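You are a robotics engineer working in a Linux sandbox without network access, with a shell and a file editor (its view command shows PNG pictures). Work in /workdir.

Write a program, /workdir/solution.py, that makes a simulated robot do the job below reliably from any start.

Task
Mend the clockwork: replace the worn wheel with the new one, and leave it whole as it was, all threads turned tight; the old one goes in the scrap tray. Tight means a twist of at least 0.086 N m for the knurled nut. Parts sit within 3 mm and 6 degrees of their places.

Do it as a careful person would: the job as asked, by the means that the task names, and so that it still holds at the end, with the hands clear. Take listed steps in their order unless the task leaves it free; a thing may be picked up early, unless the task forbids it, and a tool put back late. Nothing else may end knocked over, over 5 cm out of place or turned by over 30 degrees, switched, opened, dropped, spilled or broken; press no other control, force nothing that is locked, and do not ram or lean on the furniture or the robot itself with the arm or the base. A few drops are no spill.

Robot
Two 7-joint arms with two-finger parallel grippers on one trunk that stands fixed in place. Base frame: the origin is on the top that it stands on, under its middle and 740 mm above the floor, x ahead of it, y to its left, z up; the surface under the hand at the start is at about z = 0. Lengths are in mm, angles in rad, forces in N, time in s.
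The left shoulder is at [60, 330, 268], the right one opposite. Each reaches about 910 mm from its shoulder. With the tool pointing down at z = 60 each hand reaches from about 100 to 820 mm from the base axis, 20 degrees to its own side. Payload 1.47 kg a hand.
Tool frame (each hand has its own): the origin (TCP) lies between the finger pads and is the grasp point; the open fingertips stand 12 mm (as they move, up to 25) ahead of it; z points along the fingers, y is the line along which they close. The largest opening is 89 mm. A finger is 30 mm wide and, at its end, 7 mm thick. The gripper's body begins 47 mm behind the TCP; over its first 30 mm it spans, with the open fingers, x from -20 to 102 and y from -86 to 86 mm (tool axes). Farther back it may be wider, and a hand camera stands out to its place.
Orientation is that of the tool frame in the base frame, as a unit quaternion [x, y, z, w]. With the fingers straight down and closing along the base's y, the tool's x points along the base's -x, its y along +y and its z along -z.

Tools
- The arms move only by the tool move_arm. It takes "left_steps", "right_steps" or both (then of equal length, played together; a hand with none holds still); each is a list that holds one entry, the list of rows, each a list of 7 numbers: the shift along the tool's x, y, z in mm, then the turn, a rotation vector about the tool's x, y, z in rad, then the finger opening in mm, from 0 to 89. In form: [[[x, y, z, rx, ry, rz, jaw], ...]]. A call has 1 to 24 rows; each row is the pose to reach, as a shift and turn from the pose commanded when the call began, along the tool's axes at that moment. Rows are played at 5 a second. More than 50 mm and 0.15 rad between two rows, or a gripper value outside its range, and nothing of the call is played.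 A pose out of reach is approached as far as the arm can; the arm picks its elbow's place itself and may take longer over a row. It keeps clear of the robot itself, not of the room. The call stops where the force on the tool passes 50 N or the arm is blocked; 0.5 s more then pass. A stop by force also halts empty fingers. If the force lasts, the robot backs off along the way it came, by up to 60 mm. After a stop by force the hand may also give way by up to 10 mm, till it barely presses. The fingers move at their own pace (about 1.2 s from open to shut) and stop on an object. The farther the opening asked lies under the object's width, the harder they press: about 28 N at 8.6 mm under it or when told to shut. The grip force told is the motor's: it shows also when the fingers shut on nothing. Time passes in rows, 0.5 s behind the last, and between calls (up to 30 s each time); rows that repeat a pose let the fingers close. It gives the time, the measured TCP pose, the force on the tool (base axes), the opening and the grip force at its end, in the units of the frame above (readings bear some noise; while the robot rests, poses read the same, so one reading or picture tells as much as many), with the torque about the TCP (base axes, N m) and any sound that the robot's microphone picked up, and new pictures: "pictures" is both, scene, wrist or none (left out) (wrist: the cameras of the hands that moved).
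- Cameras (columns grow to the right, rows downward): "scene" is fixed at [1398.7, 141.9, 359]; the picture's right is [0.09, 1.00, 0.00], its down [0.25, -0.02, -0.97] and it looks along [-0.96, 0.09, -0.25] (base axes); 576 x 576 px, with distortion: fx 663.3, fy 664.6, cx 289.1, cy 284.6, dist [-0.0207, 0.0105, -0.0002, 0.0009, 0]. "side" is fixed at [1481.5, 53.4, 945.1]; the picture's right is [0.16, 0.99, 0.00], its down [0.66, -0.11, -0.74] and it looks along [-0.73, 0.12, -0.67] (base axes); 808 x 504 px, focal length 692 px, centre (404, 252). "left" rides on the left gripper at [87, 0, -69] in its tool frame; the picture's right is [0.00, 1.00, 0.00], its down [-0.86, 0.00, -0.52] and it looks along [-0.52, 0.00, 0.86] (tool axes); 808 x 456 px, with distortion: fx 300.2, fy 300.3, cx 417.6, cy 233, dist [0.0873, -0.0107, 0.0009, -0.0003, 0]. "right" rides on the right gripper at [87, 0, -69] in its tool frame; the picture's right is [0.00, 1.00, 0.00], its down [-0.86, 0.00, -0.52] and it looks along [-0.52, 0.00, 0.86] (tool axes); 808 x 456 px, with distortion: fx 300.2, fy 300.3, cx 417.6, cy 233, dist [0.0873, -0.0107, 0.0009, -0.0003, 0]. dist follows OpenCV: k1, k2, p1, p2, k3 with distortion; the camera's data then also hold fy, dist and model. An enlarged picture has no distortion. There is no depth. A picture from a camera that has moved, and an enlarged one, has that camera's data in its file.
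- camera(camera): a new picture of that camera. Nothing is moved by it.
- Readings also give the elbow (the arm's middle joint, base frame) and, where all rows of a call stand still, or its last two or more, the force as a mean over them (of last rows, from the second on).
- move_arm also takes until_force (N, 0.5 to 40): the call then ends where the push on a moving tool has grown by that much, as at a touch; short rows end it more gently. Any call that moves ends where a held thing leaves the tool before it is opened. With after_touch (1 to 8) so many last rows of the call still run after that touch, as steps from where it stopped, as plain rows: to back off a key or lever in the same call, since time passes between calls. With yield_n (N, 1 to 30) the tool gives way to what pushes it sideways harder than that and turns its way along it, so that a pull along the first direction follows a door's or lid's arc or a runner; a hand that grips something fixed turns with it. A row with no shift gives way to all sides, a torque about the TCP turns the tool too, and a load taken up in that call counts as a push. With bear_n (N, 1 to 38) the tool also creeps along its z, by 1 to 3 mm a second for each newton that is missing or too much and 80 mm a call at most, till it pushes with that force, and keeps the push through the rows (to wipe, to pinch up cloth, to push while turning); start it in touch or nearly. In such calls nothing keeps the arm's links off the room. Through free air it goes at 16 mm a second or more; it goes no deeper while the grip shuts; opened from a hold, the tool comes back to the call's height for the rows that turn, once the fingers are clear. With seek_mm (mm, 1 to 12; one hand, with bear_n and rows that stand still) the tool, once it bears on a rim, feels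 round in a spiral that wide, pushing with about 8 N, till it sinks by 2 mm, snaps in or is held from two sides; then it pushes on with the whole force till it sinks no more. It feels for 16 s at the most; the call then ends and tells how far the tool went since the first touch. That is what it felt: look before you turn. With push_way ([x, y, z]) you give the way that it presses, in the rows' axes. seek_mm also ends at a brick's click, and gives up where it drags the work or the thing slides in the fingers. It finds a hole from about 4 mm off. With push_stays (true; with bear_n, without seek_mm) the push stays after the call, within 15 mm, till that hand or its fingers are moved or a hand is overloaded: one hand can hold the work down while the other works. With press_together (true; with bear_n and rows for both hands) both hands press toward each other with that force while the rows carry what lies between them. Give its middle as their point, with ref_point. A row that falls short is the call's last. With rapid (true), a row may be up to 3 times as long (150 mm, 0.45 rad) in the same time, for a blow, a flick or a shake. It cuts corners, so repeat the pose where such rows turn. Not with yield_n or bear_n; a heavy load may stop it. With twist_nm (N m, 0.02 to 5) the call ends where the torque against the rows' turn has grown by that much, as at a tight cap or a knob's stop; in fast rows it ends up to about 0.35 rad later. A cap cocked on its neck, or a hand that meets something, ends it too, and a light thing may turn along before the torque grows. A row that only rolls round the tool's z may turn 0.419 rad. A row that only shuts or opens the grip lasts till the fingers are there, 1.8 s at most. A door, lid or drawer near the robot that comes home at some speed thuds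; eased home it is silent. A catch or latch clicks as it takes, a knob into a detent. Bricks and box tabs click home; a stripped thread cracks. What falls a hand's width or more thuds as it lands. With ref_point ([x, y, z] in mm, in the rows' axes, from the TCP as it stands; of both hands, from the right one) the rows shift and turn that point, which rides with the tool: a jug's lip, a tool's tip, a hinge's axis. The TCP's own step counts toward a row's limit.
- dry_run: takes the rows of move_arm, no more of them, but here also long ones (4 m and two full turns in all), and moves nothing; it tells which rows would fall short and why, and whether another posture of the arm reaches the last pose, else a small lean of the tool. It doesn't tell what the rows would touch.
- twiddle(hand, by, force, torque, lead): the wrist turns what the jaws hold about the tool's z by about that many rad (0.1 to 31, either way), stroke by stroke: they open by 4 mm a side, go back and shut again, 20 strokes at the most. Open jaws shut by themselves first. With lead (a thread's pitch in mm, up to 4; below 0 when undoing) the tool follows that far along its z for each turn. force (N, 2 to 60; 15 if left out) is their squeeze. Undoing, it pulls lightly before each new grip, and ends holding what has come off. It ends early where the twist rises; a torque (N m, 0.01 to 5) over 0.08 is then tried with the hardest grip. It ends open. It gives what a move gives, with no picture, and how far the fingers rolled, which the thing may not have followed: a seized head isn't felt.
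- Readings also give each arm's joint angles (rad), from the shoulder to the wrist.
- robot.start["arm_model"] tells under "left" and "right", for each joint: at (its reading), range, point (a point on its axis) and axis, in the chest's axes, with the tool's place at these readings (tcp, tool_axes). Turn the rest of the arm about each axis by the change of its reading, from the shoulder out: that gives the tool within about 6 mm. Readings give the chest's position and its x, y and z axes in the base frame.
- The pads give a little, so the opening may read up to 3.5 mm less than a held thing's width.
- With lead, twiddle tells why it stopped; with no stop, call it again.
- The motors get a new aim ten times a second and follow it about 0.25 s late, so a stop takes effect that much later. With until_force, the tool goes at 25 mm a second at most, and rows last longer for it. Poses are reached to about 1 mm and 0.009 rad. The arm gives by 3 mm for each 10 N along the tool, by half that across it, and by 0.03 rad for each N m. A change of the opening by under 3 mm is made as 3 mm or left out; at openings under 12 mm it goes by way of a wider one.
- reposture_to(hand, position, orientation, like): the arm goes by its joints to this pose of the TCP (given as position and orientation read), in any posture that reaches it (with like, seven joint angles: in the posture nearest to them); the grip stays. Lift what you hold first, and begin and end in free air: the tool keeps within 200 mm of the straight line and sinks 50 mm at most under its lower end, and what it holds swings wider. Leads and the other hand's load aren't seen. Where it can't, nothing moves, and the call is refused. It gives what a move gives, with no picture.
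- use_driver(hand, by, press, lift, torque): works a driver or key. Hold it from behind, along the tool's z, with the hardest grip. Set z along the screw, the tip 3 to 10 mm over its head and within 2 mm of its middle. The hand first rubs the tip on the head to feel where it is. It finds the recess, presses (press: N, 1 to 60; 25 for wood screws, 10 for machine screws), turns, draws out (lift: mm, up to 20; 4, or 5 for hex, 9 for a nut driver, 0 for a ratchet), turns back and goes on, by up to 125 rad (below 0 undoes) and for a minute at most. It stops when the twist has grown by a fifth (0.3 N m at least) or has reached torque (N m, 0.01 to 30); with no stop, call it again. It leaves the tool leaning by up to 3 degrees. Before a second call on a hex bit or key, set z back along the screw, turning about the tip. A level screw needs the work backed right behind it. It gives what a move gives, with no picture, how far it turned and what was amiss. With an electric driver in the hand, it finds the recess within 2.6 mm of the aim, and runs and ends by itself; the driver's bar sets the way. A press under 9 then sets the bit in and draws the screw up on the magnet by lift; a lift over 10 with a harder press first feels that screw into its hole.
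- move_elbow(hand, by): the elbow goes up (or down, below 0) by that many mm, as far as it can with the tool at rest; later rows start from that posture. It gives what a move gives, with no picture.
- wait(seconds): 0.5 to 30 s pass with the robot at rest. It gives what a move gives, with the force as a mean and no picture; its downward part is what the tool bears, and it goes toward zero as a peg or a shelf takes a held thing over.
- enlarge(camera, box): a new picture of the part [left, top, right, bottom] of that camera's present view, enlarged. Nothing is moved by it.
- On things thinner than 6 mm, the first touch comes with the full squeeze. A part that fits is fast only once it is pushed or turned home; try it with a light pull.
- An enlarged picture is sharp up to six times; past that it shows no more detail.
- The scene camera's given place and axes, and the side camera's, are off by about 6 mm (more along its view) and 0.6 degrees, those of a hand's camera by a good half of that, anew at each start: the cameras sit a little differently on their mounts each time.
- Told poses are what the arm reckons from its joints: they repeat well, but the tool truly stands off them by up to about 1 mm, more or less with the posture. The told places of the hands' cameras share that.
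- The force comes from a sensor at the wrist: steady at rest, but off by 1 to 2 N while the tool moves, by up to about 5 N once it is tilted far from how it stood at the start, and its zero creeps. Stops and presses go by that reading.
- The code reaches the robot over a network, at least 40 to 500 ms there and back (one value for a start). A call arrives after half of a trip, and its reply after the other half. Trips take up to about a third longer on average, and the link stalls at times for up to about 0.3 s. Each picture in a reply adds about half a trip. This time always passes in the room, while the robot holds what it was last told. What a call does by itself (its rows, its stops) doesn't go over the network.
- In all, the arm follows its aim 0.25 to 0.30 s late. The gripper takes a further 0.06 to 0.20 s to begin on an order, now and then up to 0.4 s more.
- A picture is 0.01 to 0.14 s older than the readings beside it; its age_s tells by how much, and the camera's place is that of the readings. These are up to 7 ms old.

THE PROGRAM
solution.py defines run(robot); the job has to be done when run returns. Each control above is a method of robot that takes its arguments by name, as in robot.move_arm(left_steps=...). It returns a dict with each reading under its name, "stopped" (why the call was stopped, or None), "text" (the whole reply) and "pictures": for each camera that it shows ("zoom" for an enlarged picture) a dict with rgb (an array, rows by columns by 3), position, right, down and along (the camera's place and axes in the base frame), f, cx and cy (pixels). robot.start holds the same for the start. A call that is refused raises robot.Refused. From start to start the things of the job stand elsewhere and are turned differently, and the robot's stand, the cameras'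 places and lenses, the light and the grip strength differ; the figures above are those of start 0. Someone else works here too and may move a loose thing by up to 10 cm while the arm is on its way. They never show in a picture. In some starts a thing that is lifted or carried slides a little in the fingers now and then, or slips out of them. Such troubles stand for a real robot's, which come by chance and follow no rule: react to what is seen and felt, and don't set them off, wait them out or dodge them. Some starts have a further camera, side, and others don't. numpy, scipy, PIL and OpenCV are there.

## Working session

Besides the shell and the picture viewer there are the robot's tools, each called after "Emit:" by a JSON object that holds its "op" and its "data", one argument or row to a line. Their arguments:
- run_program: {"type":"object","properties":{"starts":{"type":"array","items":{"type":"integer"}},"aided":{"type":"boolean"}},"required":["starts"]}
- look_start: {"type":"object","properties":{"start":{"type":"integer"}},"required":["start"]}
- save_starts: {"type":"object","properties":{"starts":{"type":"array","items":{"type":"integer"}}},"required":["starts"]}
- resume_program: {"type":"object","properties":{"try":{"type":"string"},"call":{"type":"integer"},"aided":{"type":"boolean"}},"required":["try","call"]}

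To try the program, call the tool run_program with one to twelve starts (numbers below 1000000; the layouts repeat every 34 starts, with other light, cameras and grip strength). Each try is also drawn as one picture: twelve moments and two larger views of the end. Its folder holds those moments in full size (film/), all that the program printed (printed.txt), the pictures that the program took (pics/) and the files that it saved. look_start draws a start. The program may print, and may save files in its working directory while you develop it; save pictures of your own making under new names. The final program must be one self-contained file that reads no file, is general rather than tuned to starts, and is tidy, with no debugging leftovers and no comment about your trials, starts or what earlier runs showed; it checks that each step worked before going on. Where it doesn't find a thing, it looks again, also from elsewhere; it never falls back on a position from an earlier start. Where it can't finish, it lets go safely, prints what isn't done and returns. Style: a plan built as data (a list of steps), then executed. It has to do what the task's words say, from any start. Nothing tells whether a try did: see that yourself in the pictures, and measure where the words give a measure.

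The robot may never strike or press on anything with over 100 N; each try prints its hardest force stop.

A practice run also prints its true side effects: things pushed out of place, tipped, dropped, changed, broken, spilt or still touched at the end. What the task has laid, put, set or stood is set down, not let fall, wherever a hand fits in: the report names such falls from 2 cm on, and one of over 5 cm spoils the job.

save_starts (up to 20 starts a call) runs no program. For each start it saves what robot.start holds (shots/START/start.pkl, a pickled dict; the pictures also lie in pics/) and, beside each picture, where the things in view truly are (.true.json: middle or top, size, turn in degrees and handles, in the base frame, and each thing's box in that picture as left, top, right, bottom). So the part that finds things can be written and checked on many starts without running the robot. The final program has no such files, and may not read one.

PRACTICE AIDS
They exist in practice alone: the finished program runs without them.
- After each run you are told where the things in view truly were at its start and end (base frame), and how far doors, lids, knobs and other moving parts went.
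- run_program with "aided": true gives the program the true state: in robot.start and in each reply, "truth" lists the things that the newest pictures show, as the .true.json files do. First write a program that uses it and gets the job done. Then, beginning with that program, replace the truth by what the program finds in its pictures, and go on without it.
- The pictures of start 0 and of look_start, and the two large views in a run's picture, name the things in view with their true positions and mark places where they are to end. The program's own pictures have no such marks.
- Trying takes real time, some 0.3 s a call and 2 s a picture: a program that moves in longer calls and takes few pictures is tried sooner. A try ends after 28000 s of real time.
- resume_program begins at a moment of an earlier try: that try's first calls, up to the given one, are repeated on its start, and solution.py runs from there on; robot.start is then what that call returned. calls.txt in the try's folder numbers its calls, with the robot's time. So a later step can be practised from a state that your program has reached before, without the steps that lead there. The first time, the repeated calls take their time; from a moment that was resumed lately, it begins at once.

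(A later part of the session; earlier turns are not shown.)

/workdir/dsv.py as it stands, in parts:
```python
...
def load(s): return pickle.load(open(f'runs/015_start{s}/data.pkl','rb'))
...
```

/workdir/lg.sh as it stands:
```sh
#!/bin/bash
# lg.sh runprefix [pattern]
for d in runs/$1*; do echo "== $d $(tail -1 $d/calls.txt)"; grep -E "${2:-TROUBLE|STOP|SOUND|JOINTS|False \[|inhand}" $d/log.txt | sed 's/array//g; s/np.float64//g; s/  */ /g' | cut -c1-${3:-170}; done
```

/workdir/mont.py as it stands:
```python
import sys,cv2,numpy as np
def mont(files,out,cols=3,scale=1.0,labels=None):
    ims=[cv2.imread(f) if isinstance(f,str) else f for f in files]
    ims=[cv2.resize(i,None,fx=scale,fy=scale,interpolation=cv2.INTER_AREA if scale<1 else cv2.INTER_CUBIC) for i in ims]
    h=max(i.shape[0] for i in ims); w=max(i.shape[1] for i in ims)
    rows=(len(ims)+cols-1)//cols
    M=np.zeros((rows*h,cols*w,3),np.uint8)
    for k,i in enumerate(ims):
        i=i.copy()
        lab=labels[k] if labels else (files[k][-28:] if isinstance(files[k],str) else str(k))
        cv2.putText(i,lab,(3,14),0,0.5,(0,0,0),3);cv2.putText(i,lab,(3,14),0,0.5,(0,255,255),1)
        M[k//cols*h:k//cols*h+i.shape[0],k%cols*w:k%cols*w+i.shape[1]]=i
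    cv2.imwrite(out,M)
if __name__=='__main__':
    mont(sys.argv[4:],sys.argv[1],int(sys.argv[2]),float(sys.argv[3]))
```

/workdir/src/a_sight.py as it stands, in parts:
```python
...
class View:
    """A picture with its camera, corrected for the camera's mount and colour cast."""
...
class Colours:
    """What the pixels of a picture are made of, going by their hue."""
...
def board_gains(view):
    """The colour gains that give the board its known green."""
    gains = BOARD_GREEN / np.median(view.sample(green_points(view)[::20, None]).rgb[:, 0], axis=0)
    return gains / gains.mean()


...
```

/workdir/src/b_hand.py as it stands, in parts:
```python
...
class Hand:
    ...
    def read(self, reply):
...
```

Emit:
{"op": "run_program", "data": {
  "starts": [200,201,202,203,204,205,206,207]
}}

```text
start 200: the program ran to its end; ended at 52 s after 38 calls; force stops 0; side effects: none; picture: runs/020_start200/film.png
truly, at the start (base frame, mm): barrel wheel middle [573.0, 212.0, 50.0], turned 45.0 degrees; six spoke wheel middle [598.0, 238.0, 53.0], turned 45.0 degrees; escape wheel middle [643.0, 282.0, 60.0], turned 45.0 degrees; new wheel middle [498.0, 115.0, 33.0], turned -104.0 degrees; movement bridge middle [605.0, 244.0, 85.0], turned 45.0 degrees; knurled nut middle [540.0, 179.0, 98.0], turned 45.0 degrees; knurled nut middle [670.0, 309.0, 98.0], turned 45.0 degrees; worn wheel middle [622.0, 261.0, 57.0], turned 45.0 degrees; scrap tray top [803.0, 258.0, 16.0], turned 45.0 degrees; clock leaflet middle [501.0, 468.0, 133.0], turned 42.0 degrees; clockwork middle [605.0, 244.0, 55.0], turned 45.0 degrees; green project board middle [647.0, 202.0, 16.0], turned 45.0 degrees
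truly, at the end (base frame, mm): barrel wheel middle [573.0, 212.0, 50.0], turned 45.0 degrees; six spoke wheel middle [598.0, 238.0, 53.0], turned 45.0 degrees; escape wheel middle [643.0, 282.0, 60.0], turned 45.0 degrees; new wheel middle [508.0, 107.0, 33.0], turned -143.0 degrees; movement bridge middle [605.0, 244.0, 85.0], turned 45.0 degrees; knurled nut middle [540.0, 179.0, 98.0], turned 45.0 degrees; knurled nut middle [670.0, 309.0, 98.0], turned 45.0 degrees; worn wheel middle [622.0, 261.0, 57.0], turned 45.0 degrees; scrap tray top [803.0, 258.0, 16.0], turned 45.0 degrees; clockwork middle [605.0, 244.0, 55.0], turned 45.0 degrees; green project board middle [647.0, 202.0, 16.0], turned 45.0 degrees; scrap tray middle [803.0, 258.0, 23.0], turned 45.0 degrees; clock leaflet middle [501.0, 468.0, 133.0], turned 42.0 degrees
find the new wheel: the left hand did not get where it was sent (out of reach)
find the new wheel: the left hand did not get where it was sent (out of reach)
find the new wheel: the left hand did not get where it was sent (out of reach)
find the new wheel: the left hand did not get where it was sent (out of reach)
find the new wheel: the left hand did not get where it was sent (out of reach)
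Not done: find the new wheel; unscrew the near nut; unscrew the far nut; lift off the bridge; lift off the escape wheel; put the worn wheel in the scrap tray; fit the new wheel; refit the escape wheel; refit the bridge; screw the far nut tight; screw the near nut tight; take the hand clear
let go: the left hand did not get where it was sent (out of reach)
let go: the left hand did not get where it was sent (out of reach)
let go: the left hand did not get where it was sent (out of reach)
let go: the left hand did not get where it was sent (out of reach)
let go: the left hand did not get where it was sent (out of reach)

start 201: the program ran to its end; ended at 2264 s after 963 calls; force stops 0; side effects: none; picture: runs/020_start201/film.png
truly, at the start (base frame, mm): barrel wheel middle [502.0, 212.0, 50.0], turned 45.0 degrees; six spoke wheel middle [527.0, 238.0, 53.0], turned 45.0 degrees; escape wheel middle [572.0, 282.0, 60.0], turned 45.0 degrees; new wheel middle [451.0, 91.0, 33.0], turned 139.0 degrees; movement bridge middle [534.0, 244.0, 85.0], turned 45.0 degrees; knurled nut middle [469.0, 179.0, 98.0], turned 45.0 degrees; knurled nut middle [599.0, 309.0, 98.0], turned 45.0 degrees; worn wheel middle [551.0, 261.0, 57.0], turned 45.0 degrees; scrap tray top [732.0, 258.0, 16.0], turned 45.0 degrees; clock leaflet middle [371.0, 441.0, 133.0], turned 41.0 degrees; clockwork middle [534.0, 244.0, 55.0], turned 45.0 degrees; green project board middle [576.0, 202.0, 16.0], turned 45.0 degrees
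truly, at the end (base frame, mm): barrel wheel middle [501.0, 213.0, 50.0], turned 45.0 degrees; six spoke wheel middle [526.0, 238.0, 53.0], turned 45.0 degrees; escape wheel middle [571.0, 282.0, 60.0], turned 48.0 degrees; new wheel middle [550.0, 261.0, 57.0], turned 140.0 degrees; movement bridge middle [533.0, 245.0, 84.0], turned 45.0 degrees; knurled nut middle [468.0, 179.0, 98.0], turned 141.0 degrees; knurled nut middle [598.0, 309.0, 98.0], turned 105.0 degrees; worn wheel middle [722.0, 258.0, 37.0], turned 0.0 degrees; scrap tray top [732.0, 258.0, 16.0], turned 45.0 degrees; clockwork middle [533.0, 244.0, 55.0], turned 45.0 degrees; green project board middle [576.0, 201.0, 16.0], turned 45.0 degrees; scrap tray middle [732.0, 258.0, 23.0], turned 45.0 degrees; clock leaflet middle [371.0, 441.0, 133.0], turned 41.0 degrees
refit the escape wheel: the escape wheel is not down on its seat
screw the far nut tight: the far nut is not down on its seat
screw the far nut tight: the far nut is not down on its seat
screw the near nut tight: the near nut is not down on its seat
screw the near nut tight: the near nut is not down on its seat
screw the near nut tight: the near nut is not down on its seat
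screw the near nut tight: the near nut is not down on its seat
The clockwork is mended.

start 202: the program ran to its end; ended at 594 s after 358 calls; force stops 0; side effects: none; picture: runs/020_start202/film.png
truly, at the start (base frame, mm): barrel wheel middle [537.0, 248.0, 50.0], turned 45.0 degrees; six spoke wheel middle [563.0, 273.0, 53.0], turned 45.0 degrees; escape wheel middle [607.0, 318.0, 60.0], turned 45.0 degrees; new wheel middle [552.0, 122.0, 33.0], turned 81.0 degrees; movement bridge middle [569.0, 279.0, 85.0], turned 45.0 degrees; knurled nut middle [504.0, 214.0, 98.0], turned 45.0 degrees; knurled nut middle [634.0, 344.0, 98.0], turned 45.0 degrees; worn wheel middle [586.0, 296.0, 57.0], turned 45.0 degrees; scrap tray top [700.0, 208.0, 16.0], turned -162.0 degrees; clock leaflet middle [404.0, 444.0, 82.0], turned 51.0 degrees; clockwork middle [569.0, 279.0, 55.0], turned 45.0 degrees; green project board middle [612.0, 237.0, 16.0], turned 45.0 degrees; scrap tray middle [700.0, 208.0, 23.0], turned -162.0 degrees
truly, at the end (base frame, mm): barrel wheel middle [538.0, 247.0, 50.0], turned 45.0 degrees; six spoke wheel middle [563.0, 273.0, 53.0], turned 45.0 degrees; escape wheel middle [522.0, -23.0, 24.0], turned 45.0 degrees; new wheel middle [586.0, 296.0, 56.0], turned 80.0 degrees; movement bridge middle [380.0, 47.0, 6.0], turned -45.0 degrees; knurled nut middle [587.0, 153.0, 20.0], turned 96.0 degrees; knurled nut middle [404.0, 98.0, 8.0], turned 97.0 degrees; worn wheel middle [692.0, 210.0, 37.0], turned -2.0 degrees; scrap tray top [700.0, 208.0, 16.0], turned -162.0 degrees; scrap tray middle [700.0, 208.0, 23.0], turned -162.0 degrees; clockwork middle [569.0, 279.0, 55.0], turned 45.0 degrees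; green project board middle [612.0, 237.0, 16.0], turned 45.0 degrees; clock leaflet middle [404.0, 445.0, 82.0], turned 51.0 degrees
fit the new wheel: the new wheel is not down on its seat
fit the new wheel: the new wheel is not down on its seat
fit the new wheel: the new wheel is not down on its seat
fit the new wheel: the new wheel is not down on its seat
fit the new wheel: the new wheel is not down on its seat
Not done: fit the new wheel; refit the escape wheel; refit the bridge; screw the far nut tight; screw the near nut tight; take the hand clear

start 203: the program ran to its end; ended at 619 s after 401 calls; force stops 0; side effects: none; picture: runs/020_start203/film.png
truly, at the start (base frame, mm): barrel wheel middle [502.0, 212.0, 50.0], turned 45.0 degrees; six spoke wheel middle [527.0, 238.0, 53.0], turned 45.0 degrees; escape wheel middle [572.0, 282.0, 60.0], turned 45.0 degrees; new wheel middle [481.0, -45.0, 21.0], turned 90.0 degrees; movement bridge middle [534.0, 244.0, 85.0], turned 45.0 degrees; knurled nut middle [469.0, 179.0, 98.0], turned 45.0 degrees; knurled nut middle [599.0, 309.0, 98.0], turned 45.0 degrees; worn wheel middle [551.0, 261.0, 57.0], turned 45.0 degrees; scrap tray top [732.0, 258.0, 16.0], turned 45.0 degrees; clock leaflet middle [384.0, 431.0, 133.0], turned 35.0 degrees; clockwork middle [534.0, 244.0, 55.0], turned 45.0 degrees; green project board middle [576.0, 202.0, 16.0], turned 45.0 degrees; scrap tray middle [732.0, 258.0, 23.0], turned 45.0 degrees
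truly, at the end (base frame, mm): barrel wheel middle [502.0, 212.0, 50.0], turned 45.0 degrees; six spoke wheel middle [527.0, 238.0, 53.0], turned 45.0 degrees; escape wheel middle [629.0, 197.0, 36.0], turned 48.0 degrees; new wheel middle [551.0, 261.0, 57.0], turned 89.0 degrees; movement bridge middle [339.0, 10.0, 6.0], turned -45.0 degrees; knurled nut middle [541.0, 109.0, 20.0], turned 97.0 degrees; knurled nut middle [654.0, 220.0, 20.0], turned 97.0 degrees; worn wheel middle [722.0, 257.0, 37.0], turned 1.0 degrees; scrap tray top [732.0, 258.0, 16.0], turned 45.0 degrees; clockwork middle [534.0, 244.0, 55.0], turned 45.0 degrees; green project board middle [576.0, 202.0, 16.0], turned 45.0 degrees; scrap tray middle [732.0, 258.0, 23.0], turned 45.0 degrees; clock leaflet middle [384.0, 431.0, 133.0], turned 35.0 degrees
lift off the escape wheel: it slipped out of the fingers
put the worn wheel in the scrap tray: the worn wheel is not to be seen in the clockwork
fit the new wheel: the new wheel is not down on its seat
fit the new wheel: the new wheel is not down on its seat
fit the new wheel: the new wheel is not down on its seat
fit the new wheel: the new wheel is not down on its seat
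fit the new wheel: the new wheel is not down on its seat
Not done: fit the new wheel; refit the escape wheel; refit the bridge; screw the far nut tight; screw the near nut tight; take the hand clear

start 204: the program ran to its end; ended at 610 s after 352 calls; force stops 0; side effects: none; picture: runs/020_start204/film.png
truly, at the start (base frame, mm): barrel wheel middle [573.0, 212.0, 50.0], turned 45.0 degrees; six spoke wheel middle [598.0, 238.0, 53.0], turned 45.0 degrees; escape wheel middle [643.0, 282.0, 60.0], turned 45.0 degrees; new wheel middle [518.0, -35.0, 21.0], turned -85.0 degrees; movement bridge middle [605.0, 244.0, 85.0], turned 45.0 degrees; knurled nut middle [539.0, 179.0, 98.0], turned 45.0 degrees; knurled nut middle [670.0, 309.0, 98.0], turned 45.0 degrees; worn wheel middle [621.0, 261.0, 57.0], turned 45.0 degrees; scrap tray top [803.0, 258.0, 16.0], turned 45.0 degrees; clock leaflet middle [479.0, 473.0, 133.0], turned 34.0 degrees; clockwork middle [605.0, 244.0, 55.0], turned 45.0 degrees; green project board middle [647.0, 202.0, 16.0], turned 45.0 degrees
truly, at the end (base frame, mm): barrel wheel middle [573.0, 212.0, 50.0], turned 45.0 degrees; six spoke wheel middle [598.0, 238.0, 53.0], turned 45.0 degrees; escape wheel middle [682.0, 178.0, 36.0], turned 45.0 degrees; new wheel middle [622.0, 261.0, 56.0], turned -83.0 degrees; movement bridge middle [375.0, 0.0, 6.0], turned 45.0 degrees; knurled nut middle [611.0, 107.0, 20.0], turned 97.0 degrees; knurled nut middle [708.0, 203.0, 20.0], turned 97.0 degrees; worn wheel middle [780.0, 259.0, 32.0], turned 17.0 degrees; scrap tray top [803.0, 258.0, 16.0], turned 45.0 degrees; clockwork middle [605.0, 244.0, 55.0], turned 45.0 degrees; green project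 board middle [647.0, 202.0, 16.0], turned 45.0 degrees; scrap tray middle [803.0, 258.0, 23.0], turned 45.0 degrees; clock leaflet middle [479.0, 473.0, 133.0], turned 34.0 degrees
fit the new wheel: the new wheel has slid between the fingers
fit the new wheel: the new wheel is not down on its seat
fit the new wheel: the new wheel is not down on its seat
fit the new wheel: the new wheel is not down on its seat
fit the new wheel: the new wheel is not down on its seat
Not done: fit the new wheel; refit the escape wheel; refit the bridge; screw the far nut tight; screw the near nut tight; take the hand clear

start 205: the program ran to its end; ended at 586 s after 378 calls; force stops 0; side effects: none; picture: runs/020_start205/film.png
truly, at the start (base frame, mm): barrel wheel middle [502.0, 212.0, 50.0], turned 45.0 degrees; six spoke wheel middle [527.0, 238.0, 53.0], turned 45.0 degrees; escape wheel middle [572.0, 282.0, 60.0], turned 45.0 degrees; new wheel middle [521.0, 79.0, 33.0], turned 89.0 degrees; movement bridge middle [534.0, 244.0, 85.0], turned 45.0 degrees; knurled nut middle [469.0, 179.0, 98.0], turned 45.0 degrees; knurled nut middle [599.0, 309.0, 98.0], turned 45.0 degrees; worn wheel middle [551.0, 261.0, 57.0], turned 45.0 degrees; scrap tray top [672.0, 191.0, 16.0], turned -71.0 degrees; clock leaflet middle [349.0, 448.0, 133.0], turned 56.0 degrees; clockwork middle [534.0, 244.0, 55.0], turned 45.0 degrees; green project board middle [576.0, 202.0, 16.0], turned 45.0 degrees; scrap tray middle [672.0, 191.0, 23.0], turned -71.0 degrees
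truly, at the end (base frame, mm): barrel wheel middle [502.0, 212.0, 50.0], turned 45.0 degrees; six spoke wheel middle [527.0, 238.0, 53.0], turned 45.0 degrees; escape wheel middle [483.0, -56.0, 24.0], turned 45.0 degrees; new wheel middle [551.0, 261.0, 57.0], turned 97.0 degrees; movement bridge middle [368.0, 38.0, 6.0], turned -45.0 degrees; knurled nut middle [548.0, 116.0, 20.0], turned 98.0 degrees; knurled nut middle [585.0, 153.0, 20.0], turned 98.0 degrees; worn wheel middle [662.0, 193.0, 37.0], turned 1.0 degrees; scrap tray top [672.0, 191.0, 16.0], turned -71.0 degrees; clockwork middle [534.0, 244.0, 55.0], turned 45.0 degrees; scrap tray middle [672.0, 191.0, 23.0], turned -71.0 degrees; green project board middle [576.0, 202.0, 16.0], turned 45.0 degrees; clock leaflet middle [349.0, 448.0, 133.0], turned 56.0 degrees
fit the new wheel: the new wheel is not down on its seat
fit the new wheel: the new wheel is not down on its seat
fit the new wheel: the new wheel is not down on its seat
fit the new wheel: the new wheel is not down on its seat
fit the new wheel: the new wheel is not down on its seat
Not done: fit the new wheel; refit the escape wheel; refit the bridge; screw the far nut tight; screw the near nut tight; take the hand clear

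start 206: the program ran to its end; ended at 61 s after 38 calls; force stops 0; side effects: none; picture: runs/020_start206/film.png
truly, at the start (base frame, mm): barrel wheel middle [537.0, 248.0, 50.0], turned 45.0 degrees; six spoke wheel middle [563.0, 273.0, 53.0], turned 45.0 degrees; escape wheel middle [607.0, 318.0, 60.0], turned 45.0 degrees; new wheel middle [470.0, 101.0, 33.0], turned -36.0 degrees; movement bridge middle [569.0, 279.0, 85.0], turned 45.0 degrees; knurled nut middle [504.0, 214.0, 98.0], turned 45.0 degrees; knurled nut middle [634.0, 344.0, 98.0], turned 45.0 degrees; worn wheel middle [586.0, 296.0, 57.0], turned 45.0 degrees; scrap tray top [767.0, 294.0, 16.0], turned 45.0 degrees; clock leaflet middle [358.0, 401.0, 133.0], turned 39.0 degrees; clockwork middle [569.0, 279.0, 55.0], turned 45.0 degrees; green project board middle [612.0, 237.0, 16.0], turned 45.0 degrees
truly, at the end (base frame, mm): barrel wheel middle [537.0, 248.0, 50.0], turned 45.0 degrees; six spoke wheel middle [563.0, 273.0, 53.0], turned 45.0 degrees; escape wheel middle [607.0, 318.0, 60.0], turned 45.0 degrees; new wheel middle [455.0, 120.0, 33.0], turned 83.0 degrees; movement bridge middle [569.0, 279.0, 85.0], turned 45.0 degrees; knurled nut middle [504.0, 214.0, 98.0], turned 45.0 degrees; knurled nut middle [634.0, 344.0, 98.0], turned 45.0 degrees; worn wheel middle [586.0, 296.0, 57.0], turned 45.0 degrees; scrap tray top [767.0, 294.0, 16.0], turned 45.0 degrees; clockwork middle [569.0, 279.0, 55.0], turned 45.0 degrees; green project board middle [612.0, 237.0, 16.0], turned 45.0 degrees; scrap tray middle [767.0, 294.0, 23.0], turned 45.0 degrees; clock leaflet middle [358.0, 401.0, 133.0], turned 39.0 degrees
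find the new wheel: the left hand did not get where it was sent (out of reach)
find the new wheel: the left hand did not get where it was sent (out of reach)
find the new wheel: the left hand did not get where it was sent (out of reach)
find the new wheel: the left hand did not get where it was sent (out of reach)
find the new wheel: the left hand did not get where it was sent (out of reach)
Not done: find the new wheel; unscrew the near nut; unscrew the far nut; lift off the bridge; lift off the escape wheel; put the worn wheel in the scrap tray; fit the new wheel; refit the escape wheel; refit the bridge; screw the far nut tight; screw the near nut tight; take the hand clear
let go: the left hand did not get where it was sent (out of reach)
let go: the left hand did not get where it was sent (out of reach)
let go: the left hand did not get where it was sent (out of reach)
let go: the left hand did not get where it was sent (out of reach)
let go: the left hand did not get where it was sent (out of reach)

start 207: the program ran to its end; ended at 1525 s after 734 calls; force stops 0; side effects: none; picture: runs/020_start207/film.png
truly, at the start (base frame, mm): barrel wheel middle [431.0, 212.0, 50.0], turned 45.0 degrees; six spoke wheel middle [457.0, 238.0, 53.0], turned 45.0 degrees; escape wheel middle [501.0, 282.0, 60.0], turned 45.0 degrees; new wheel middle [372.0, 58.0, 33.0], turned -149.0 degrees; movement bridge middle [463.0, 244.0, 85.0], turned 45.0 degrees; knurled nut middle [398.0, 179.0, 98.0], turned 45.0 degrees; knurled nut middle [528.0, 309.0, 98.0], turned 45.0 degrees; worn wheel middle [480.0, 261.0, 57.0], turned 45.0 degrees; scrap tray top [661.0, 258.0, 16.0], turned 45.0 degrees; clock leaflet middle [323.0, 499.0,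 133.0], turned 29.0 degrees; clockwork middle [463.0, 244.0, 55.0], turned 45.0 degrees; green project board middle [506.0, 202.0, 16.0], turned 45.0 degrees; scrap tray middle [661.0, 258.0, 23.0], turned 45.0 degrees
truly, at the end (base frame, mm): barrel wheel middle [429.0, 212.0, 50.0], turned 45.0 degrees; six spoke wheel middle [454.0, 238.0, 53.0], turned 45.0 degrees; escape wheel middle [499.0, 282.0, 60.0], turned 49.0 degrees; new wheel middle [478.0, 261.0, 57.0], turned -150.0 degrees; movement bridge middle [461.0, 243.0, 84.0], turned 45.0 degrees; knurled nut middle [396.0, 179.0, 98.0], turned 137.0 degrees; knurled nut middle [526.0, 309.0, 98.0], turned 76.0 degrees; worn wheel middle [652.0, 258.0, 37.0], turned 0.0 degrees; scrap tray top [660.0, 258.0, 16.0], turned 45.0 degrees; clockwork middle [461.0, 244.0, 55.0], turned 45.0 degrees; green project board middle [505.0, 201.0, 16.0], turned 45.0 degrees; scrap tray middle [660.0, 258.0, 23.0], turned 45.0 degrees
refit the escape wheel: the escape wheel is not down on its seat
refit the escape wheel: the escape wheel is not down on its seat
screw the near nut tight: the near nut is not down on its seat
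screw the near nut tight: the near nut is not down on its seat
screw the near nut tight: the near nut is not down on its seat
The clockwork is mended.
```

```bash
cd /workdir; ./lg.sh 020 "onpin|PIN|HOME|TROUBLE" 130 | awk '/^==/{n=0} n++<26' | cut -c1-125 | head -150
```

```text
== runs/020_start200 38 51.5 s move_arm
 28 42.7 TROUBLE Trouble('the left hand did not get where it was sent (out of reach)') p [698.2 162.9 305.1] e [0. 0. 0.] F [
 29 43.5 TROUBLE Trouble('the left hand did not get where it was sent (out of reach)') p [697.1 162.9 308.1] e [0. 0. 0.] F [
 30 44.3 TROUBLE Trouble('the left hand did not get where it was sent (out of reach)') p [696.5 163.5 310. ] e [0. 0. 0.] F [
 31 45.1 TROUBLE Trouble('the left hand did not get where it was sent (out of reach)') p [695.1 163.9 312.7] e [0. 0. 0.] F [
 32 45.9 TROUBLE None p [693.4 163.5 315. ] e [0. 0. 0.] F [ 0.1 -0.3 0. ] Tz 0.0 w 88.8
 33 46.7 TROUBLE Trouble('the left hand did not get where it was sent (out of reach)') p [693.2 164.9 317.7] e [0. 0. 0.] F [
 34 47.5 TROUBLE Trouble('the left hand did not get where it was sent (out of reach)') p [691.7 164.2 319.5] e [0. 0. 0.] F [
 35 48.4 TROUBLE Trouble('the left hand did not get where it was sent (out of reach)') p [691. 164.8 322.2] e [0. 0. 0.] F [-
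 36 49.1 TROUBLE Trouble('the left hand did not get where it was sent (out of reach)') p [689.6 164.7 324. ] e [0. 0. 0.] F [
== runs/020_start201 963 2264.0 s move_arm
 29 51.3 onpin near nut (([-92.05, -0.65, 106. ]), ([-0.05, -0.65]))
 69 160.6 PIN near nut [-92.05 -0.65] [-92.8 -0.76]
 83 186.8 onpin far nut (([ 91.5 , -0.14, 106. ]), ([-0.5 , -0.14]))
 123 297.6 PIN far nut [91.5 -0.14] [91.33 -0.32]
 137 324.2 onpin bridge (([ 0.09, -0.35, 90. ]), ([ 0.09, -0.35]))
 143 334.1 PIN bridge [ 0.09 -0.35] [-0.01 -0.56]
 158 362.1 onpin escape wheel (([53.29, -0.21, 84. ]), ([-0.71, -0.21]))
 167 376.9 PIN escape wheel [53.29 -0.21] [53.14 -0.27]
 181 402.7 onpin worn wheel (([23.6 , -0.33, 77. ]), ([-0.4 , -0.33]))
 190 417.5 PIN worn wheel [23.6 -0.33] [23.08 -0.58]
 222 470.1 HOME new wheel off [ 0.18 0.07 -0.4 ]
 228 476.2 onpin new wheel (([23.09, -0.48, 77. ]), ([-0.51, -0.14]))
 253 512.9 HOME escape wheel off [ 0.48 -0.39 -0. ]
 261 521.7 onpin escape wheel (([53.2 , -0.13, 84. ]), ([-0.09, 0.07]))
 261 521.7 TROUBLE Trouble('the escape wheel is not down on its seat') p [571.6 281.9 139. ] e [-0.06 0.37 0. ] F [-0.3 -0.2 
 267 528.3 onpin escape wheel (([52.69, -0.27, 84. ]), ([-0.6 , -0.06]))
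 276 543.0 PIN escape wheel [53.29 -0.21] [53.14 -0.27]
 290 563.6 HOME escape wheel off [-0.2 -0.33 -0. ]
 298 572.2 onpin escape wheel (([52.94, -0.44, 84. ]), ([-0.35, -0.23]))
 320 607.4 HOME bridge off [ 0.88 -0.11 -0.1 ]
 326 613.5 onpin bridge (([ 0.95, -0.54, 90. ]), ([ 0.86, -0.19]))
 377 739.5 onpin far nut (([ 91.78, -0.15, 106. ]), ([ 0.28, -0. ]))
 377 739.5 TROUBLE Trouble('the far nut is not down on its seat') p [597.8 308.3 161.1] e [-0.55 0.1 0.08] F [ 0. 0. -0.2] Tz
 382 745.1 onpin far nut (([ 91.87, -0.26, 106. ]), ([ 0.37, -0.12]))
 422 855.2 PIN far nut [91.5 -0.14] [91.33 -0.32]
== runs/020_start202 358 593.9 s move_arm
 29 46.8 onpin near nut (([-93.01, -0.03, 106. ]), ([-1.01, -0.03]))
 69 145.7 PIN near nut [-93.01 -0.03] [-93.56 0.17]
 83 169.9 onpin far nut (([ 91.47, -0.78, 106. ]), ([-0.53, -0.78]))
 123 268.5 PIN far nut [91.47 -0.78] [90.98 -0.77]
 137 294.6 onpin bridge (([-0.12, -0.12, 90. ]), ([-0.12, -0.12]))
 143 303.2 PIN bridge [-0.12 -0.12] [-0.31 -0.18]
 158 329.3 onpin escape wheel (([52.82, -0.64, 84. ]), ([-1.18, -0.64]))
 167 342.5 PIN escape wheel [52.82 -0.64] [52.48 -0.66]
 181 368.9 onpin worn wheel (([22.67, -0.14, 77. ]), ([-1.33, -0.14]))
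 190 382.1 PIN worn wheel [22.67 -0.14] [22.74 -0.56]
 221 427.3 HOME new wheel off [-0.31 -0.17 -0.1 ]
 227 432.4 onpin new wheel (([23.23, -0.71, 77. ]), ([ 0.56, -0.57]))
 227 432.4 TROUBLE Trouble('the new wheel is not down on its seat') p [585.8 296.4 132.4] e [-0.13 -0.05 0.32] F [ 0.5 -0.4 -
 232 436.7 onpin new wheel (([23.17, -0.66, 77. ]), ([ 0.5 , -0.52]))
 241 449.9 PIN new wheel [22.67 -0.14] [22.74 -0.56]
 253 465.9 HOME new wheel off [0.47 0.22 0. ]
 259 471.3 onpin new wheel (([22.88, -0.3 , 77. ]), ([ 0.21, -0.16]))
 259 471.3 TROUBLE Trouble('the new wheel is not down on its seat') p [586.7 296.3 131.2] e [ 0.4 0.01 -0.64] F [ 0.8 -0.3 -0
 264 475.6 onpin new wheel (([23.2, -0.4, 77. ]), ([ 0.53, -0.26]))
 273 488.8 PIN new wheel [22.67 -0.14] [22.74 -0.56]
 285 504.6 HOME new wheel off [-0.12 -0.05 0.3 ]
 291 510.0 onpin new wheel (([22.86, -0.46, 77. ]), ([ 0.19, -0.33]))
 291 510.0 TROUBLE Trouble('the new wheel is not down on its seat') p [585.7 295.8 132. ] e [-0.37 -0.44 0. ] F [ 0.5 -0.3 -0
 296 514.2 onpin new wheel (([23.57, -0.56, 77. ]), ([ 0.89, -0.42]))
 306 528.6 PIN new wheel [22.67 -0.14] [22.74 -0.56]
== runs/020_start203 401 619.1 s move_arm
 29 44.8 onpin near nut (([-92.44, -0.75, 106. ]), ([-0.44, -0.75]))
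 69 142.9 PIN near nut [-92.44 -0.75] [-92.81 -0.79]
 83 166.2 onpin far nut (([ 91.51, 0.61, 106. ]), ([-0.49, 0.61]))
 123 262.9 PIN far nut [91.51 0.61] [91.06 0.39]
 137 285.8 onpin bridge (([-0.19, -0.22, 90. ]), ([-0.19, -0.22]))
 143 293.9 PIN bridge [-0.19 -0.22] [ 0.03 -0.26]
 158 319.2 onpin escape wheel (([53.49, 0.13, 84. ]), ([-0.51, 0.13]))
 164 327.1 TROUBLE Dropped('it slipped out of the fingers') p [572. 282.2 122.6] e [0. 0. 0.] F [-0.7 -0.9 0.2] Tz 0.01 w 1.2
 172 337.8 onpin escape wheel (([53.28, -0.15, 84. ]), ([-0.21, -0.28]))
 182 351.0 PIN escape wheel [53.49 0.13] [53.37 0.09]
 196 373.9 onpin worn wheel None
 196 373.9 TROUBLE Trouble('the worn wheel is not to be seen in the clockwork') p [550.7 261.1 132.4] e [-0.34 0.08 0.32] F [
 203 383.7 onpin worn wheel (([23.57, -0.12, 77. ]), ([-0.43, -0.12]))
 213 396.9 PIN worn wheel [23.57 -0.12] [23.65 -0.5 ]
 244 442.2 HOME new wheel off [-0.25 0.08 0.2 ]
 250 447.2 onpin new wheel (([23.3 , -0.32, 77. ]), ([-0.27, -0.2 ]))
 250 447.2 TROUBLE Trouble('the new wheel is not down on its seat') p [550.8 260.5 131.9] e [-0.06 0.1 -0.08] F [-0.5 -0.8 0.
 255 451.0 onpin new wheel (([23.25, -0.73, 77. ]), ([-0.32, -0.6 ]))
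 265 464.4 PIN new wheel [23.57 -0.12] [23.65 -0.5 ]
 283 486.0 HOME new wheel off [-0.38 -0.19 -0.4 ]
 289 490.9 onpin new wheel (([23.14, -0.13, 77. ]), ([-0.43, -0. ]))
 289 490.9 TROUBLE Trouble('the new wheel is not down on its seat') p [551.2 260.2 132.2] e [ 0.2 -0.33 0.16] F [-0.8 -0.6 0.
 294 494.7 onpin new wheel (([23.19, 0.31, 77. ]), ([-0.38, 0.44]))
 303 507.1 PIN new wheel [23.57 -0.12] [23.65 -0.5 ]
 327 535.8 HOME new wheel off [-0.2 -0.01 0. ]
== runs/020_start204 352 609.7 s move_arm
 29 47.0 onpin near nut (([-92.17, -0.37, 106. ]), ([-0.17, -0.37]))
 69 149.1 PIN near nut [-92.17 -0.37] [-92.31 -0.39]
 83 173.9 onpin far nut (([ 91.8 , 0.17, 106. ]), ([-0.2 , 0.17]))
 123 276.8 PIN far nut [91.8 0.17] [91.87 0.13]
 137 301.4 onpin bridge (([ 0.33, -0.04, 90. ]), ([ 0.33, -0.04]))
 143 310.3 PIN bridge [ 0.33 -0.04] [ 1.14 -0.04]
 158 337.6 onpin escape wheel (([53.64, -0.1 , 84. ]), ([-0.36, -0.1 ]))
 167 351.4 PIN escape wheel [53.64 -0.1 ] [54.08 -0.22]
 181 376.2 onpin worn wheel (([23.84, -0.41, 77. ]), ([-0.16, -0.41]))
 190 389.7 PIN worn wheel [23.84 -0.41] [23.93 0.25]
 213 425.9 TROUBLE Trouble('the new wheel has slid between the fingers') p [620.5 261.1 151.4] e [-0.15 -0.05 -0.48] F [ 0.1 
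 245 475.6 HOME new wheel off [ 0.08 -0.44 -0.1 ]
 251 481.1 onpin new wheel (([24.01, -0.25, 77. ]), ([0.17, 0.16]))
 251 481.1 TROUBLE Trouble('the new wheel is not down on its seat') p [621.6 260.7 131.5] e [ 0.27 -0.02 -0.4 ] F [ 0.2 -0.8 
 256 485.6 onpin new wheel (([23.78, -0.22, 77. ]), ([-0.06, 0.19]))
 265 499.4 PIN new wheel [23.84 -0.41] [23.93 0.25]
 277 515.5 HOME new wheel off [0.18 0.02 0.1 ]
 283 521.5 onpin new wheel (([23.97, -0.58, 77. ]), ([ 0.13, -0.17]))
 283 521.5 TROUBLE Trouble('the new wheel is not down on its seat') p [621.4 260.9 132.1] e [0.16 0.15 0.08] F [ 0.1 -0.8 -0.
 288 526.0 onpin new wheel (([23.83, -0.16, 77. ]), ([-0.01, 0.25]))
 297 539.8 PIN new wheel [23.84 -0.41] [23.93 0.25]
 310 557.0 HOME new wheel off [-0.08 -0.35 -0.3 ]
 316 562.5 onpin new wheel (([23.43, -0.05, 77. ]), ([-0.41, 0.36]))
 316 562.5 TROUBLE Trouble('the new wheel is not down on its seat') p [621.1 261. 131.9] e [-0.16 0.26 -0.08] F [ 0.2 -0.4 -0
 321 567.1 onpin new wheel (([23.54, 0.13, 77. ]), ([-0.29, 0.55]))
== runs/020_start205 378 586.4 s move_arm
 29 44.1 onpin near nut (([-92.68, -0.67, 106. ]), ([-0.68, -0.67]))
 69 141.9 PIN near nut [-92.68 -0.67] [-92.75 -0.43]
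 83 165.0 onpin far nut (([ 91.24, -0.39, 106. ]), ([-0.76, -0.39]))
 123 264.1 PIN far nut [91.24 -0.39] [91.27 -0.4 ]
 137 287.3 onpin bridge (([ 0.17, -0.22, 90. ]), ([ 0.17, -0.22]))
 143 295.3 PIN bridge [ 0.17 -0.22] [-0.02 0.05]
 158 319.5 onpin escape wheel (([53.36, -0.39, 84. ]), ([-0.64, -0.39]))
 167 332.1 PIN escape wheel [53.36 -0.39] [53.36 -0.68]
 181 357.5 onpin worn wheel (([23.44, -0.3 , 77. ]), ([-0.56, -0.3 ]))
 191 370.6 PIN worn wheel [23.44 -0.3 ] [23.31 -0.73]
 223 414.2 HOME new wheel off [-0.48 0.35 0. ]
 229 418.8 onpin new wheel (([23.06, -0.68, 77. ]), ([-0.39, -0.38]))
 229 418.8 TROUBLE Trouble('the new wheel is not down on its seat') p [550.2 260.2 131.3] e [-0.04 0.14 -0.56] F [-0.2 -0.2 -
 234 422.6 onpin new wheel (([23.25, -0.36, 77. ]), ([-0.19, -0.06]))
 243 435.1 PIN new wheel [23.44 -0.3 ] [23.31 -0.73]
 261 455.9 HOME new wheel off [-0.2 -0.18 -0.1 ]
 267 460.8 onpin new wheel (([23.09, -0.41, 77. ]), ([-0.36, -0.11]))
 267 460.8 TROUBLE Trouble('the new wheel is not down on its seat') p [550.3 260.1 131.7] e [ 0.09 0.14 -0.24] F [ 0. -0.2 -0
 272 464.5 onpin new wheel (([23.17, -0.37, 77. ]), ([-0.27, -0.07]))
 281 477.0 PIN new wheel [23.44 -0.3 ] [23.31 -0.73]
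 299 498.5 HOME new wheel off [-0.38 0.11 0. ]
 305 503.2 onpin new wheel (([22.91, -0.31, 77. ]), ([-0.54, -0. ]))
 305 503.2 TROUBLE Trouble('the new wheel is not down on its seat') p [550.7 259.9 131.9] e [ 0.32 0.05 -0.08] F [ 0. 0. -0.2
 310 506.9 onpin new wheel (([22.9 , -0.16, 77. ]), ([-0.55, 0.14]))
 319 519.5 PIN new wheel [23.44 -0.3 ] [23.31 -0.73]
== runs/020_start206 38 60.9 s move_arm
 28 50.3 TROUBLE Trouble('the left hand did not get where it was sent (out of reach)') p [693.4 212.6 334.1] e [0. 0. 0.] F [
 29 51.2 TROUBLE Trouble('the left hand did not get where it was sent (out of reach)') p [693. 212.7 335.5] e [0. 0. 0.] F [ 
 30 52.2 TROUBLE Trouble('the left hand did not get where it was sent (out of reach)') p [691.6 212.5 337.8] e [0. 0. 0.] F [
 31 53.1 TROUBLE Trouble('the left hand did not get where it was sent (out of reach)') p [690.7 213.6 339.8] e [0. 0. 0.] F [
 32 54.0 TROUBLE None p [689.2 213.1 342.1] e [0. 0. 0.] F [0. 0.1 0. ] Tz 0.0 w 88.8
 33 55.0 TROUBLE Trouble('the left hand did not get where it was sent (out of reach)') p [688.1 213.8 344.6] e [0. 0. 0.] F [
 34 55.9 TROUBLE Trouble('the left hand did not get where it was sent (out of reach)') p [687.7 213.8 345.8] e [0. 0. 0.] F [
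 35 56.9 TROUBLE Trouble('the left hand did not get where it was sent (out of reach)') p [686.4 214.2 348.4] e [0. 0. 0.] F [
 36 58.0 TROUBLE Trouble('the left hand did not get where it was sent (out of reach)') p [686.2 213.9 348.9] e [0. 0. 0.] F [
```

```bash
cd /workdir && for s in 200 206; do echo == $s; sed 's/array//g; s/  */ /g' runs/020_start$s/log.txt | cut -c1-200 | head -20; ls runs/020_start$s/pics | grep png | tr '\n' ' '; done
```

```text
== 200
 0 0.0 STEP find the clockwork
 4 7.6 STEP calibrate the hand camera
 16 22.9 STEP find the new wheel
 20 30.1 rings 0.73
 20 30.1 sight (([-167.86, -16.22, 53. ]), ([ 1.67, -3.1 , 0. ]), 45.0)
 22 31.4 rings 0.15
 22 31.4 sight None
 22 31.4 pinpoint new wheel False [494.22 115.39 53. ]
 27 39.7 rings 0.32
 27 39.7 sight None
 27 39.7 pinpoint new wheel False [533.96 88.71 53. ]
 28 42.7 TROUBLE Trouble('the left hand did not get where it was sent (out of reach)') p [698.2 162.9 305.1] e [0. 0. 0.] F [ 0.2 0.1 -0.2] Tz 0.0 w 88.8
 29 43.5 TROUBLE Trouble('the left hand did not get where it was sent (out of reach)') p [697.1 162.9 308.1] e [0. 0. 0.] F [ 0. -0.2 0.5] Tz 0.0 w 88.8
 30 44.3 TROUBLE Trouble('the left hand did not get where it was sent (out of reach)') p [696.5 163.5 310. ] e [0. 0. 0.] F [ 0. -0.2 -0.2] Tz 0.0 w 88.8
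 31 45.1 TROUBLE Trouble('the left hand did not get where it was sent (out of reach)') p [695.1 163.9 312.7] e [0. 0. 0.] F [ 0. -0.2 -0.2] Tz 0.0 w 88.8
 32 45.9 STEP let go
 32 45.9 TROUBLE None p [693.4 163.5 315. ] e [0. 0. 0.] F [ 0.1 -0.3 0. ] Tz 0.0 w 88.8
 33 46.7 TROUBLE Trouble('the left hand did not get where it was sent (out of reach)') p [693.2 164.9 317.7] e [0. 0. 0.] F [ 0. -0.2 0. ] Tz 0.0 w 88.8
 34 47.5 TROUBLE Trouble('the left hand did not get where it was sent (out of reach)') p [691.7 164.2 319.5] e [0. 0. 0.] F [-0.1 0. -0.1] Tz 0.0 w 88.8
 35 48.4 TROUBLE Trouble('the left hand did not get where it was sent (out of reach)') p [691. 164.8 322.2] e [0. 0. 0.] F [-0.1 -0.1 0. ] Tz 0.0 w 88.8
000_left.png 000_right.png 000_scene.png 000_side.png 005_left.png 007_zoom.png 010_zoom.png 012_zoom.png 014_zoom.png 017_zoom.png 019_zoom.png 021_left.png 024_zoom.png 027_zoom.png 030_left.png 033_zoom.png == 206
 0 0.0 STEP find the clockwork
 4 10.3 STEP calibrate the hand camera
 16 28.0 STEP find the new wheel
 20 35.9 rings 0.69
 20 35.9 sight (([-196.41, -56.9 , 53. ]), ([ 3. , -3.65, 0. ]), 44.7)
 22 37.7 rings 0.09
 22 37.7 sight None
 22 37.7 pinpoint new wheel False [464.86 100.62 53. ]
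 27 46.7 rings 0.32
 27 46.7 sight None
 27 46.7 pinpoint new wheel False [441.94 153.86 53. ]
 28 50.3 TROUBLE Trouble('the left hand did not get where it was sent (out of reach)') p [693.4 212.6 334.1] e [0. 0. 0.] F [ 0. 0.1 -0.3] Tz 0.0 w 88.8
 29 51.2 TROUBLE Trouble('the left hand did not get where it was sent (out of reach)') p [693. 212.7 335.5] e [0. 0. 0.] F [ 0. 0.3 -0.1] Tz -0.01 w 88.8
 30 52.2 TROUBLE Trouble('the left hand did not get where it was sent (out of reach)') p [691.6 212.5 337.8] e [0. 0. 0.] F [-0.1 0.3 -0.1] Tz -0.01 w 88.8
 31 53.1 TROUBLE Trouble('the left hand did not get where it was sent (out of reach)') p [690.7 213.6 339.8] e [0. 0. 0.] F [-0.2 0.3 0. ] Tz -0.01 w 88.8
 32 54.0 STEP let go
 32 54.0 TROUBLE None p [689.2 213.1 342.1] e [0. 0. 0.] F [0. 0.1 0. ] Tz 0.0 w 88.8
 33 55.0 TROUBLE Trouble('the left hand did not get where it was sent (out of reach)') p [688.1 213.8 344.6] e [0. 0. 0.] F [ 0. 0.1 -0.1] Tz 0.0 w 88.8
 34 55.9 TROUBLE Trouble('the left hand did not get where it was sent (out of reach)') p [687.7 213.8 345.8] e [0. 0. 0.] F [ 0. 0. -0.2] Tz -0.01 w 88.8
 35 56.9 TROUBLE Trouble('the left hand did not get where it was sent (out of reach)') p [686.4 214.2 348.4] e [0. 0. 0.] F [-0.1 0.1 0.1] Tz -0.01 w 88.8
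000_left.png 000_right.png 000_scene.png 000_side.png 005_left.png 008_zoom.png 010_zoom.png 013_zoom.png 015_zoom.png 018_zoom.png 020_zoom.png 023_left.png 025_zoom.png 028_zoom.png 031_left.png 034_zoom.png 
```

```bash
cd /workdir && A=runs/020_start200/pics B=runs/020_start206/pics && python3 mont.py /tmp/m1.png 2 0.9 $A/021_left.png $B/023_left.png $A/030_left.png $B/031_left.png $A/033_zoom.png $B/034_zoom.png
```

```text
(no output)
```

View /tmp/m1.png

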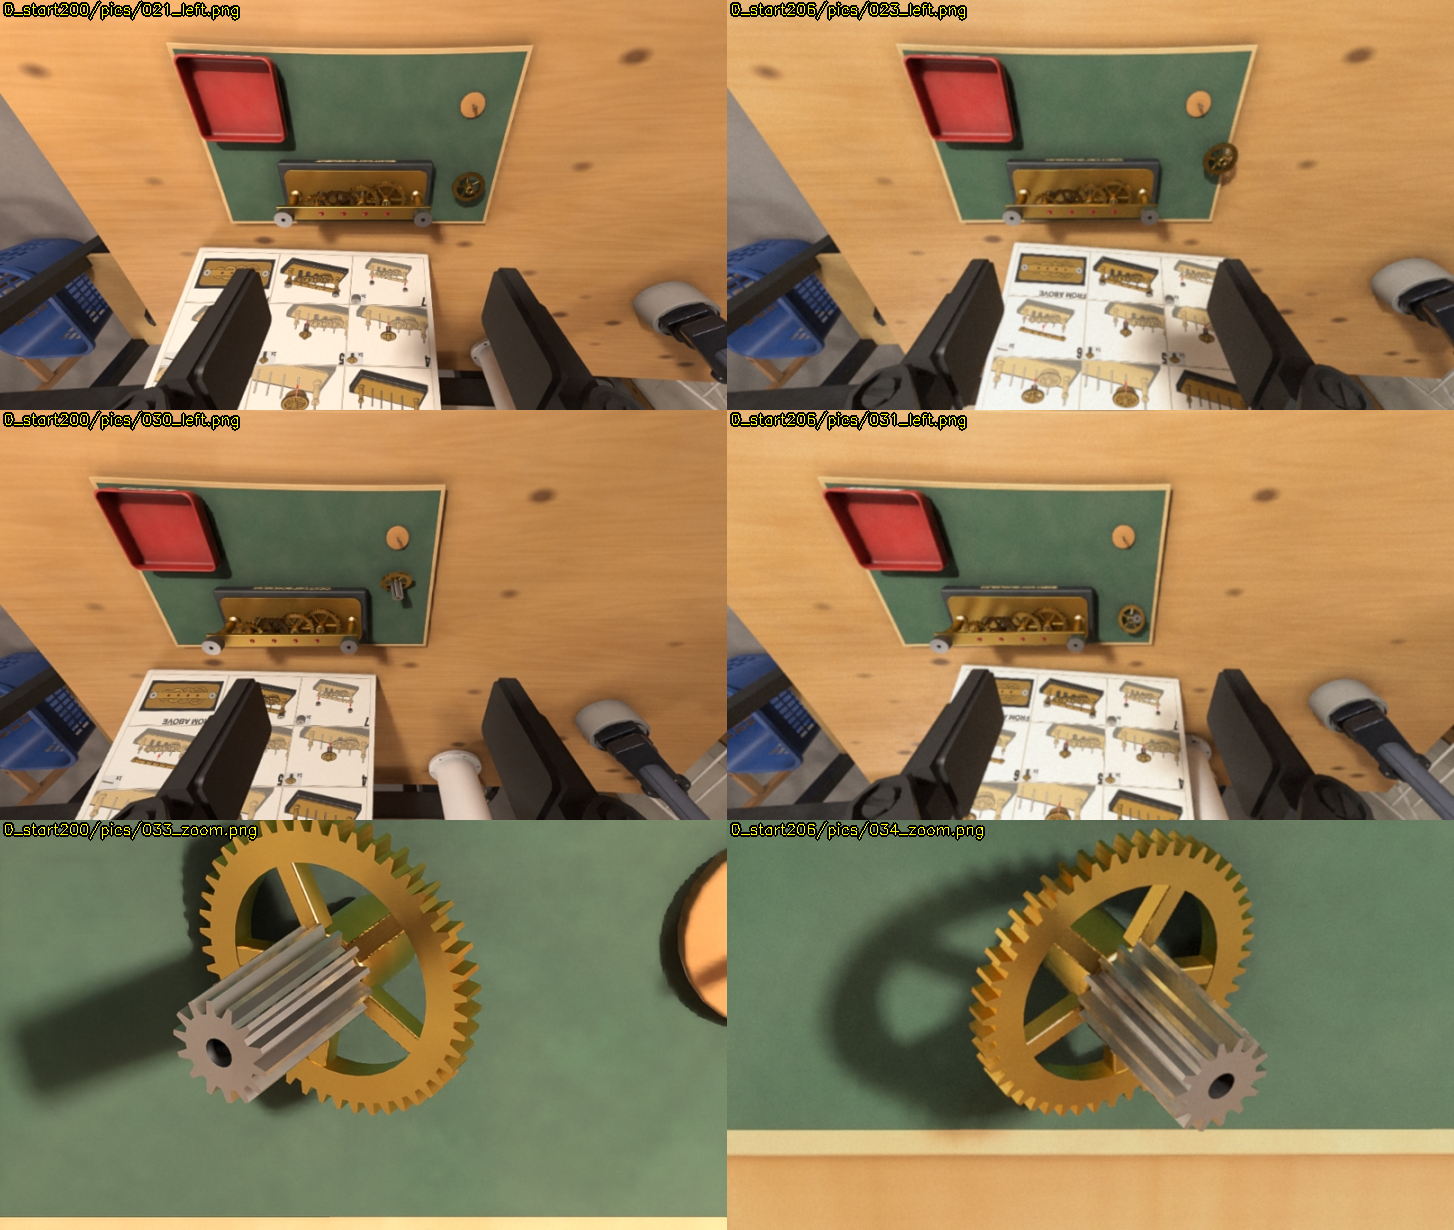

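```bash
cd /workdir && cat > x/common.py <<'E'
import json, pickle, glob, os, time, numpy as np, cv2
from PIL import Image
exec(open('/workdir/src/a_sight.py').read(), globals())
np.set_printoptions(precision=2, suppress=True, linewidth=200, legacy='1.25')
def pic(path):
    d = json.load(open(path[:-4] + '.json')); d = {k: (np.array(v) if isinstance(v, list) else v) for k, v in d.items()}
    d['rgb'] = np.array(Image.open(path).convert('RGB')); return d
def state(run):
    fs = sorted(glob.glob(run + '/state_*.pkl'), key=lambda f: int(f.split('_')[-1][:-4]))
    return pickle.load(open(fs[-1], 'rb')) if fs else None
def view(path, st=None):
    run = os.path.dirname(os.path.dirname(path)); st = st or state(run)
    if st: return View(pic(path), st['mount'], st['gains'])
    return View(pic(path), np.zeros(6), board_gains(View(pic(sorted(glob.glob(run + '/pics/*_left.png'))[1]))))
E
cat > x/t9.py <<'E'
exec(open('/workdir/x/common.py').read())
P = ['runs/018_start109/pics/224_zoom.png', 'runs/020_start200/pics/033_zoom.png', 'runs/020_start206/pics/034_zoom.png', 'runs/018_start109/pics/213_zoom.png']
out = []
for p in P:
    v = view(p); rgb = cv2.resize(v.rgb, None, fx=.5, fy=.5, interpolation=cv2.INTER_AREA); c = Colours(rgb)
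    m = np.zeros_like(rgb); m[c.green] = (0, 120, 0); m[c.wood] = (150, 90, 30); m[c.grey] = (200, 200, 255); m[c.brass] = (255, 255, 0); m[c.crimson] = (255, 0, 0)
    out.append(np.hstack([rgb, m]))
Image.fromarray(np.clip(np.vstack([np.hstack(out[:2]), np.hstack(out[2:])]), 0, 255).astype(np.uint8)).save('/tmp/m1.png')
E
python3 x/t9.py
```

```text
(no output)
```

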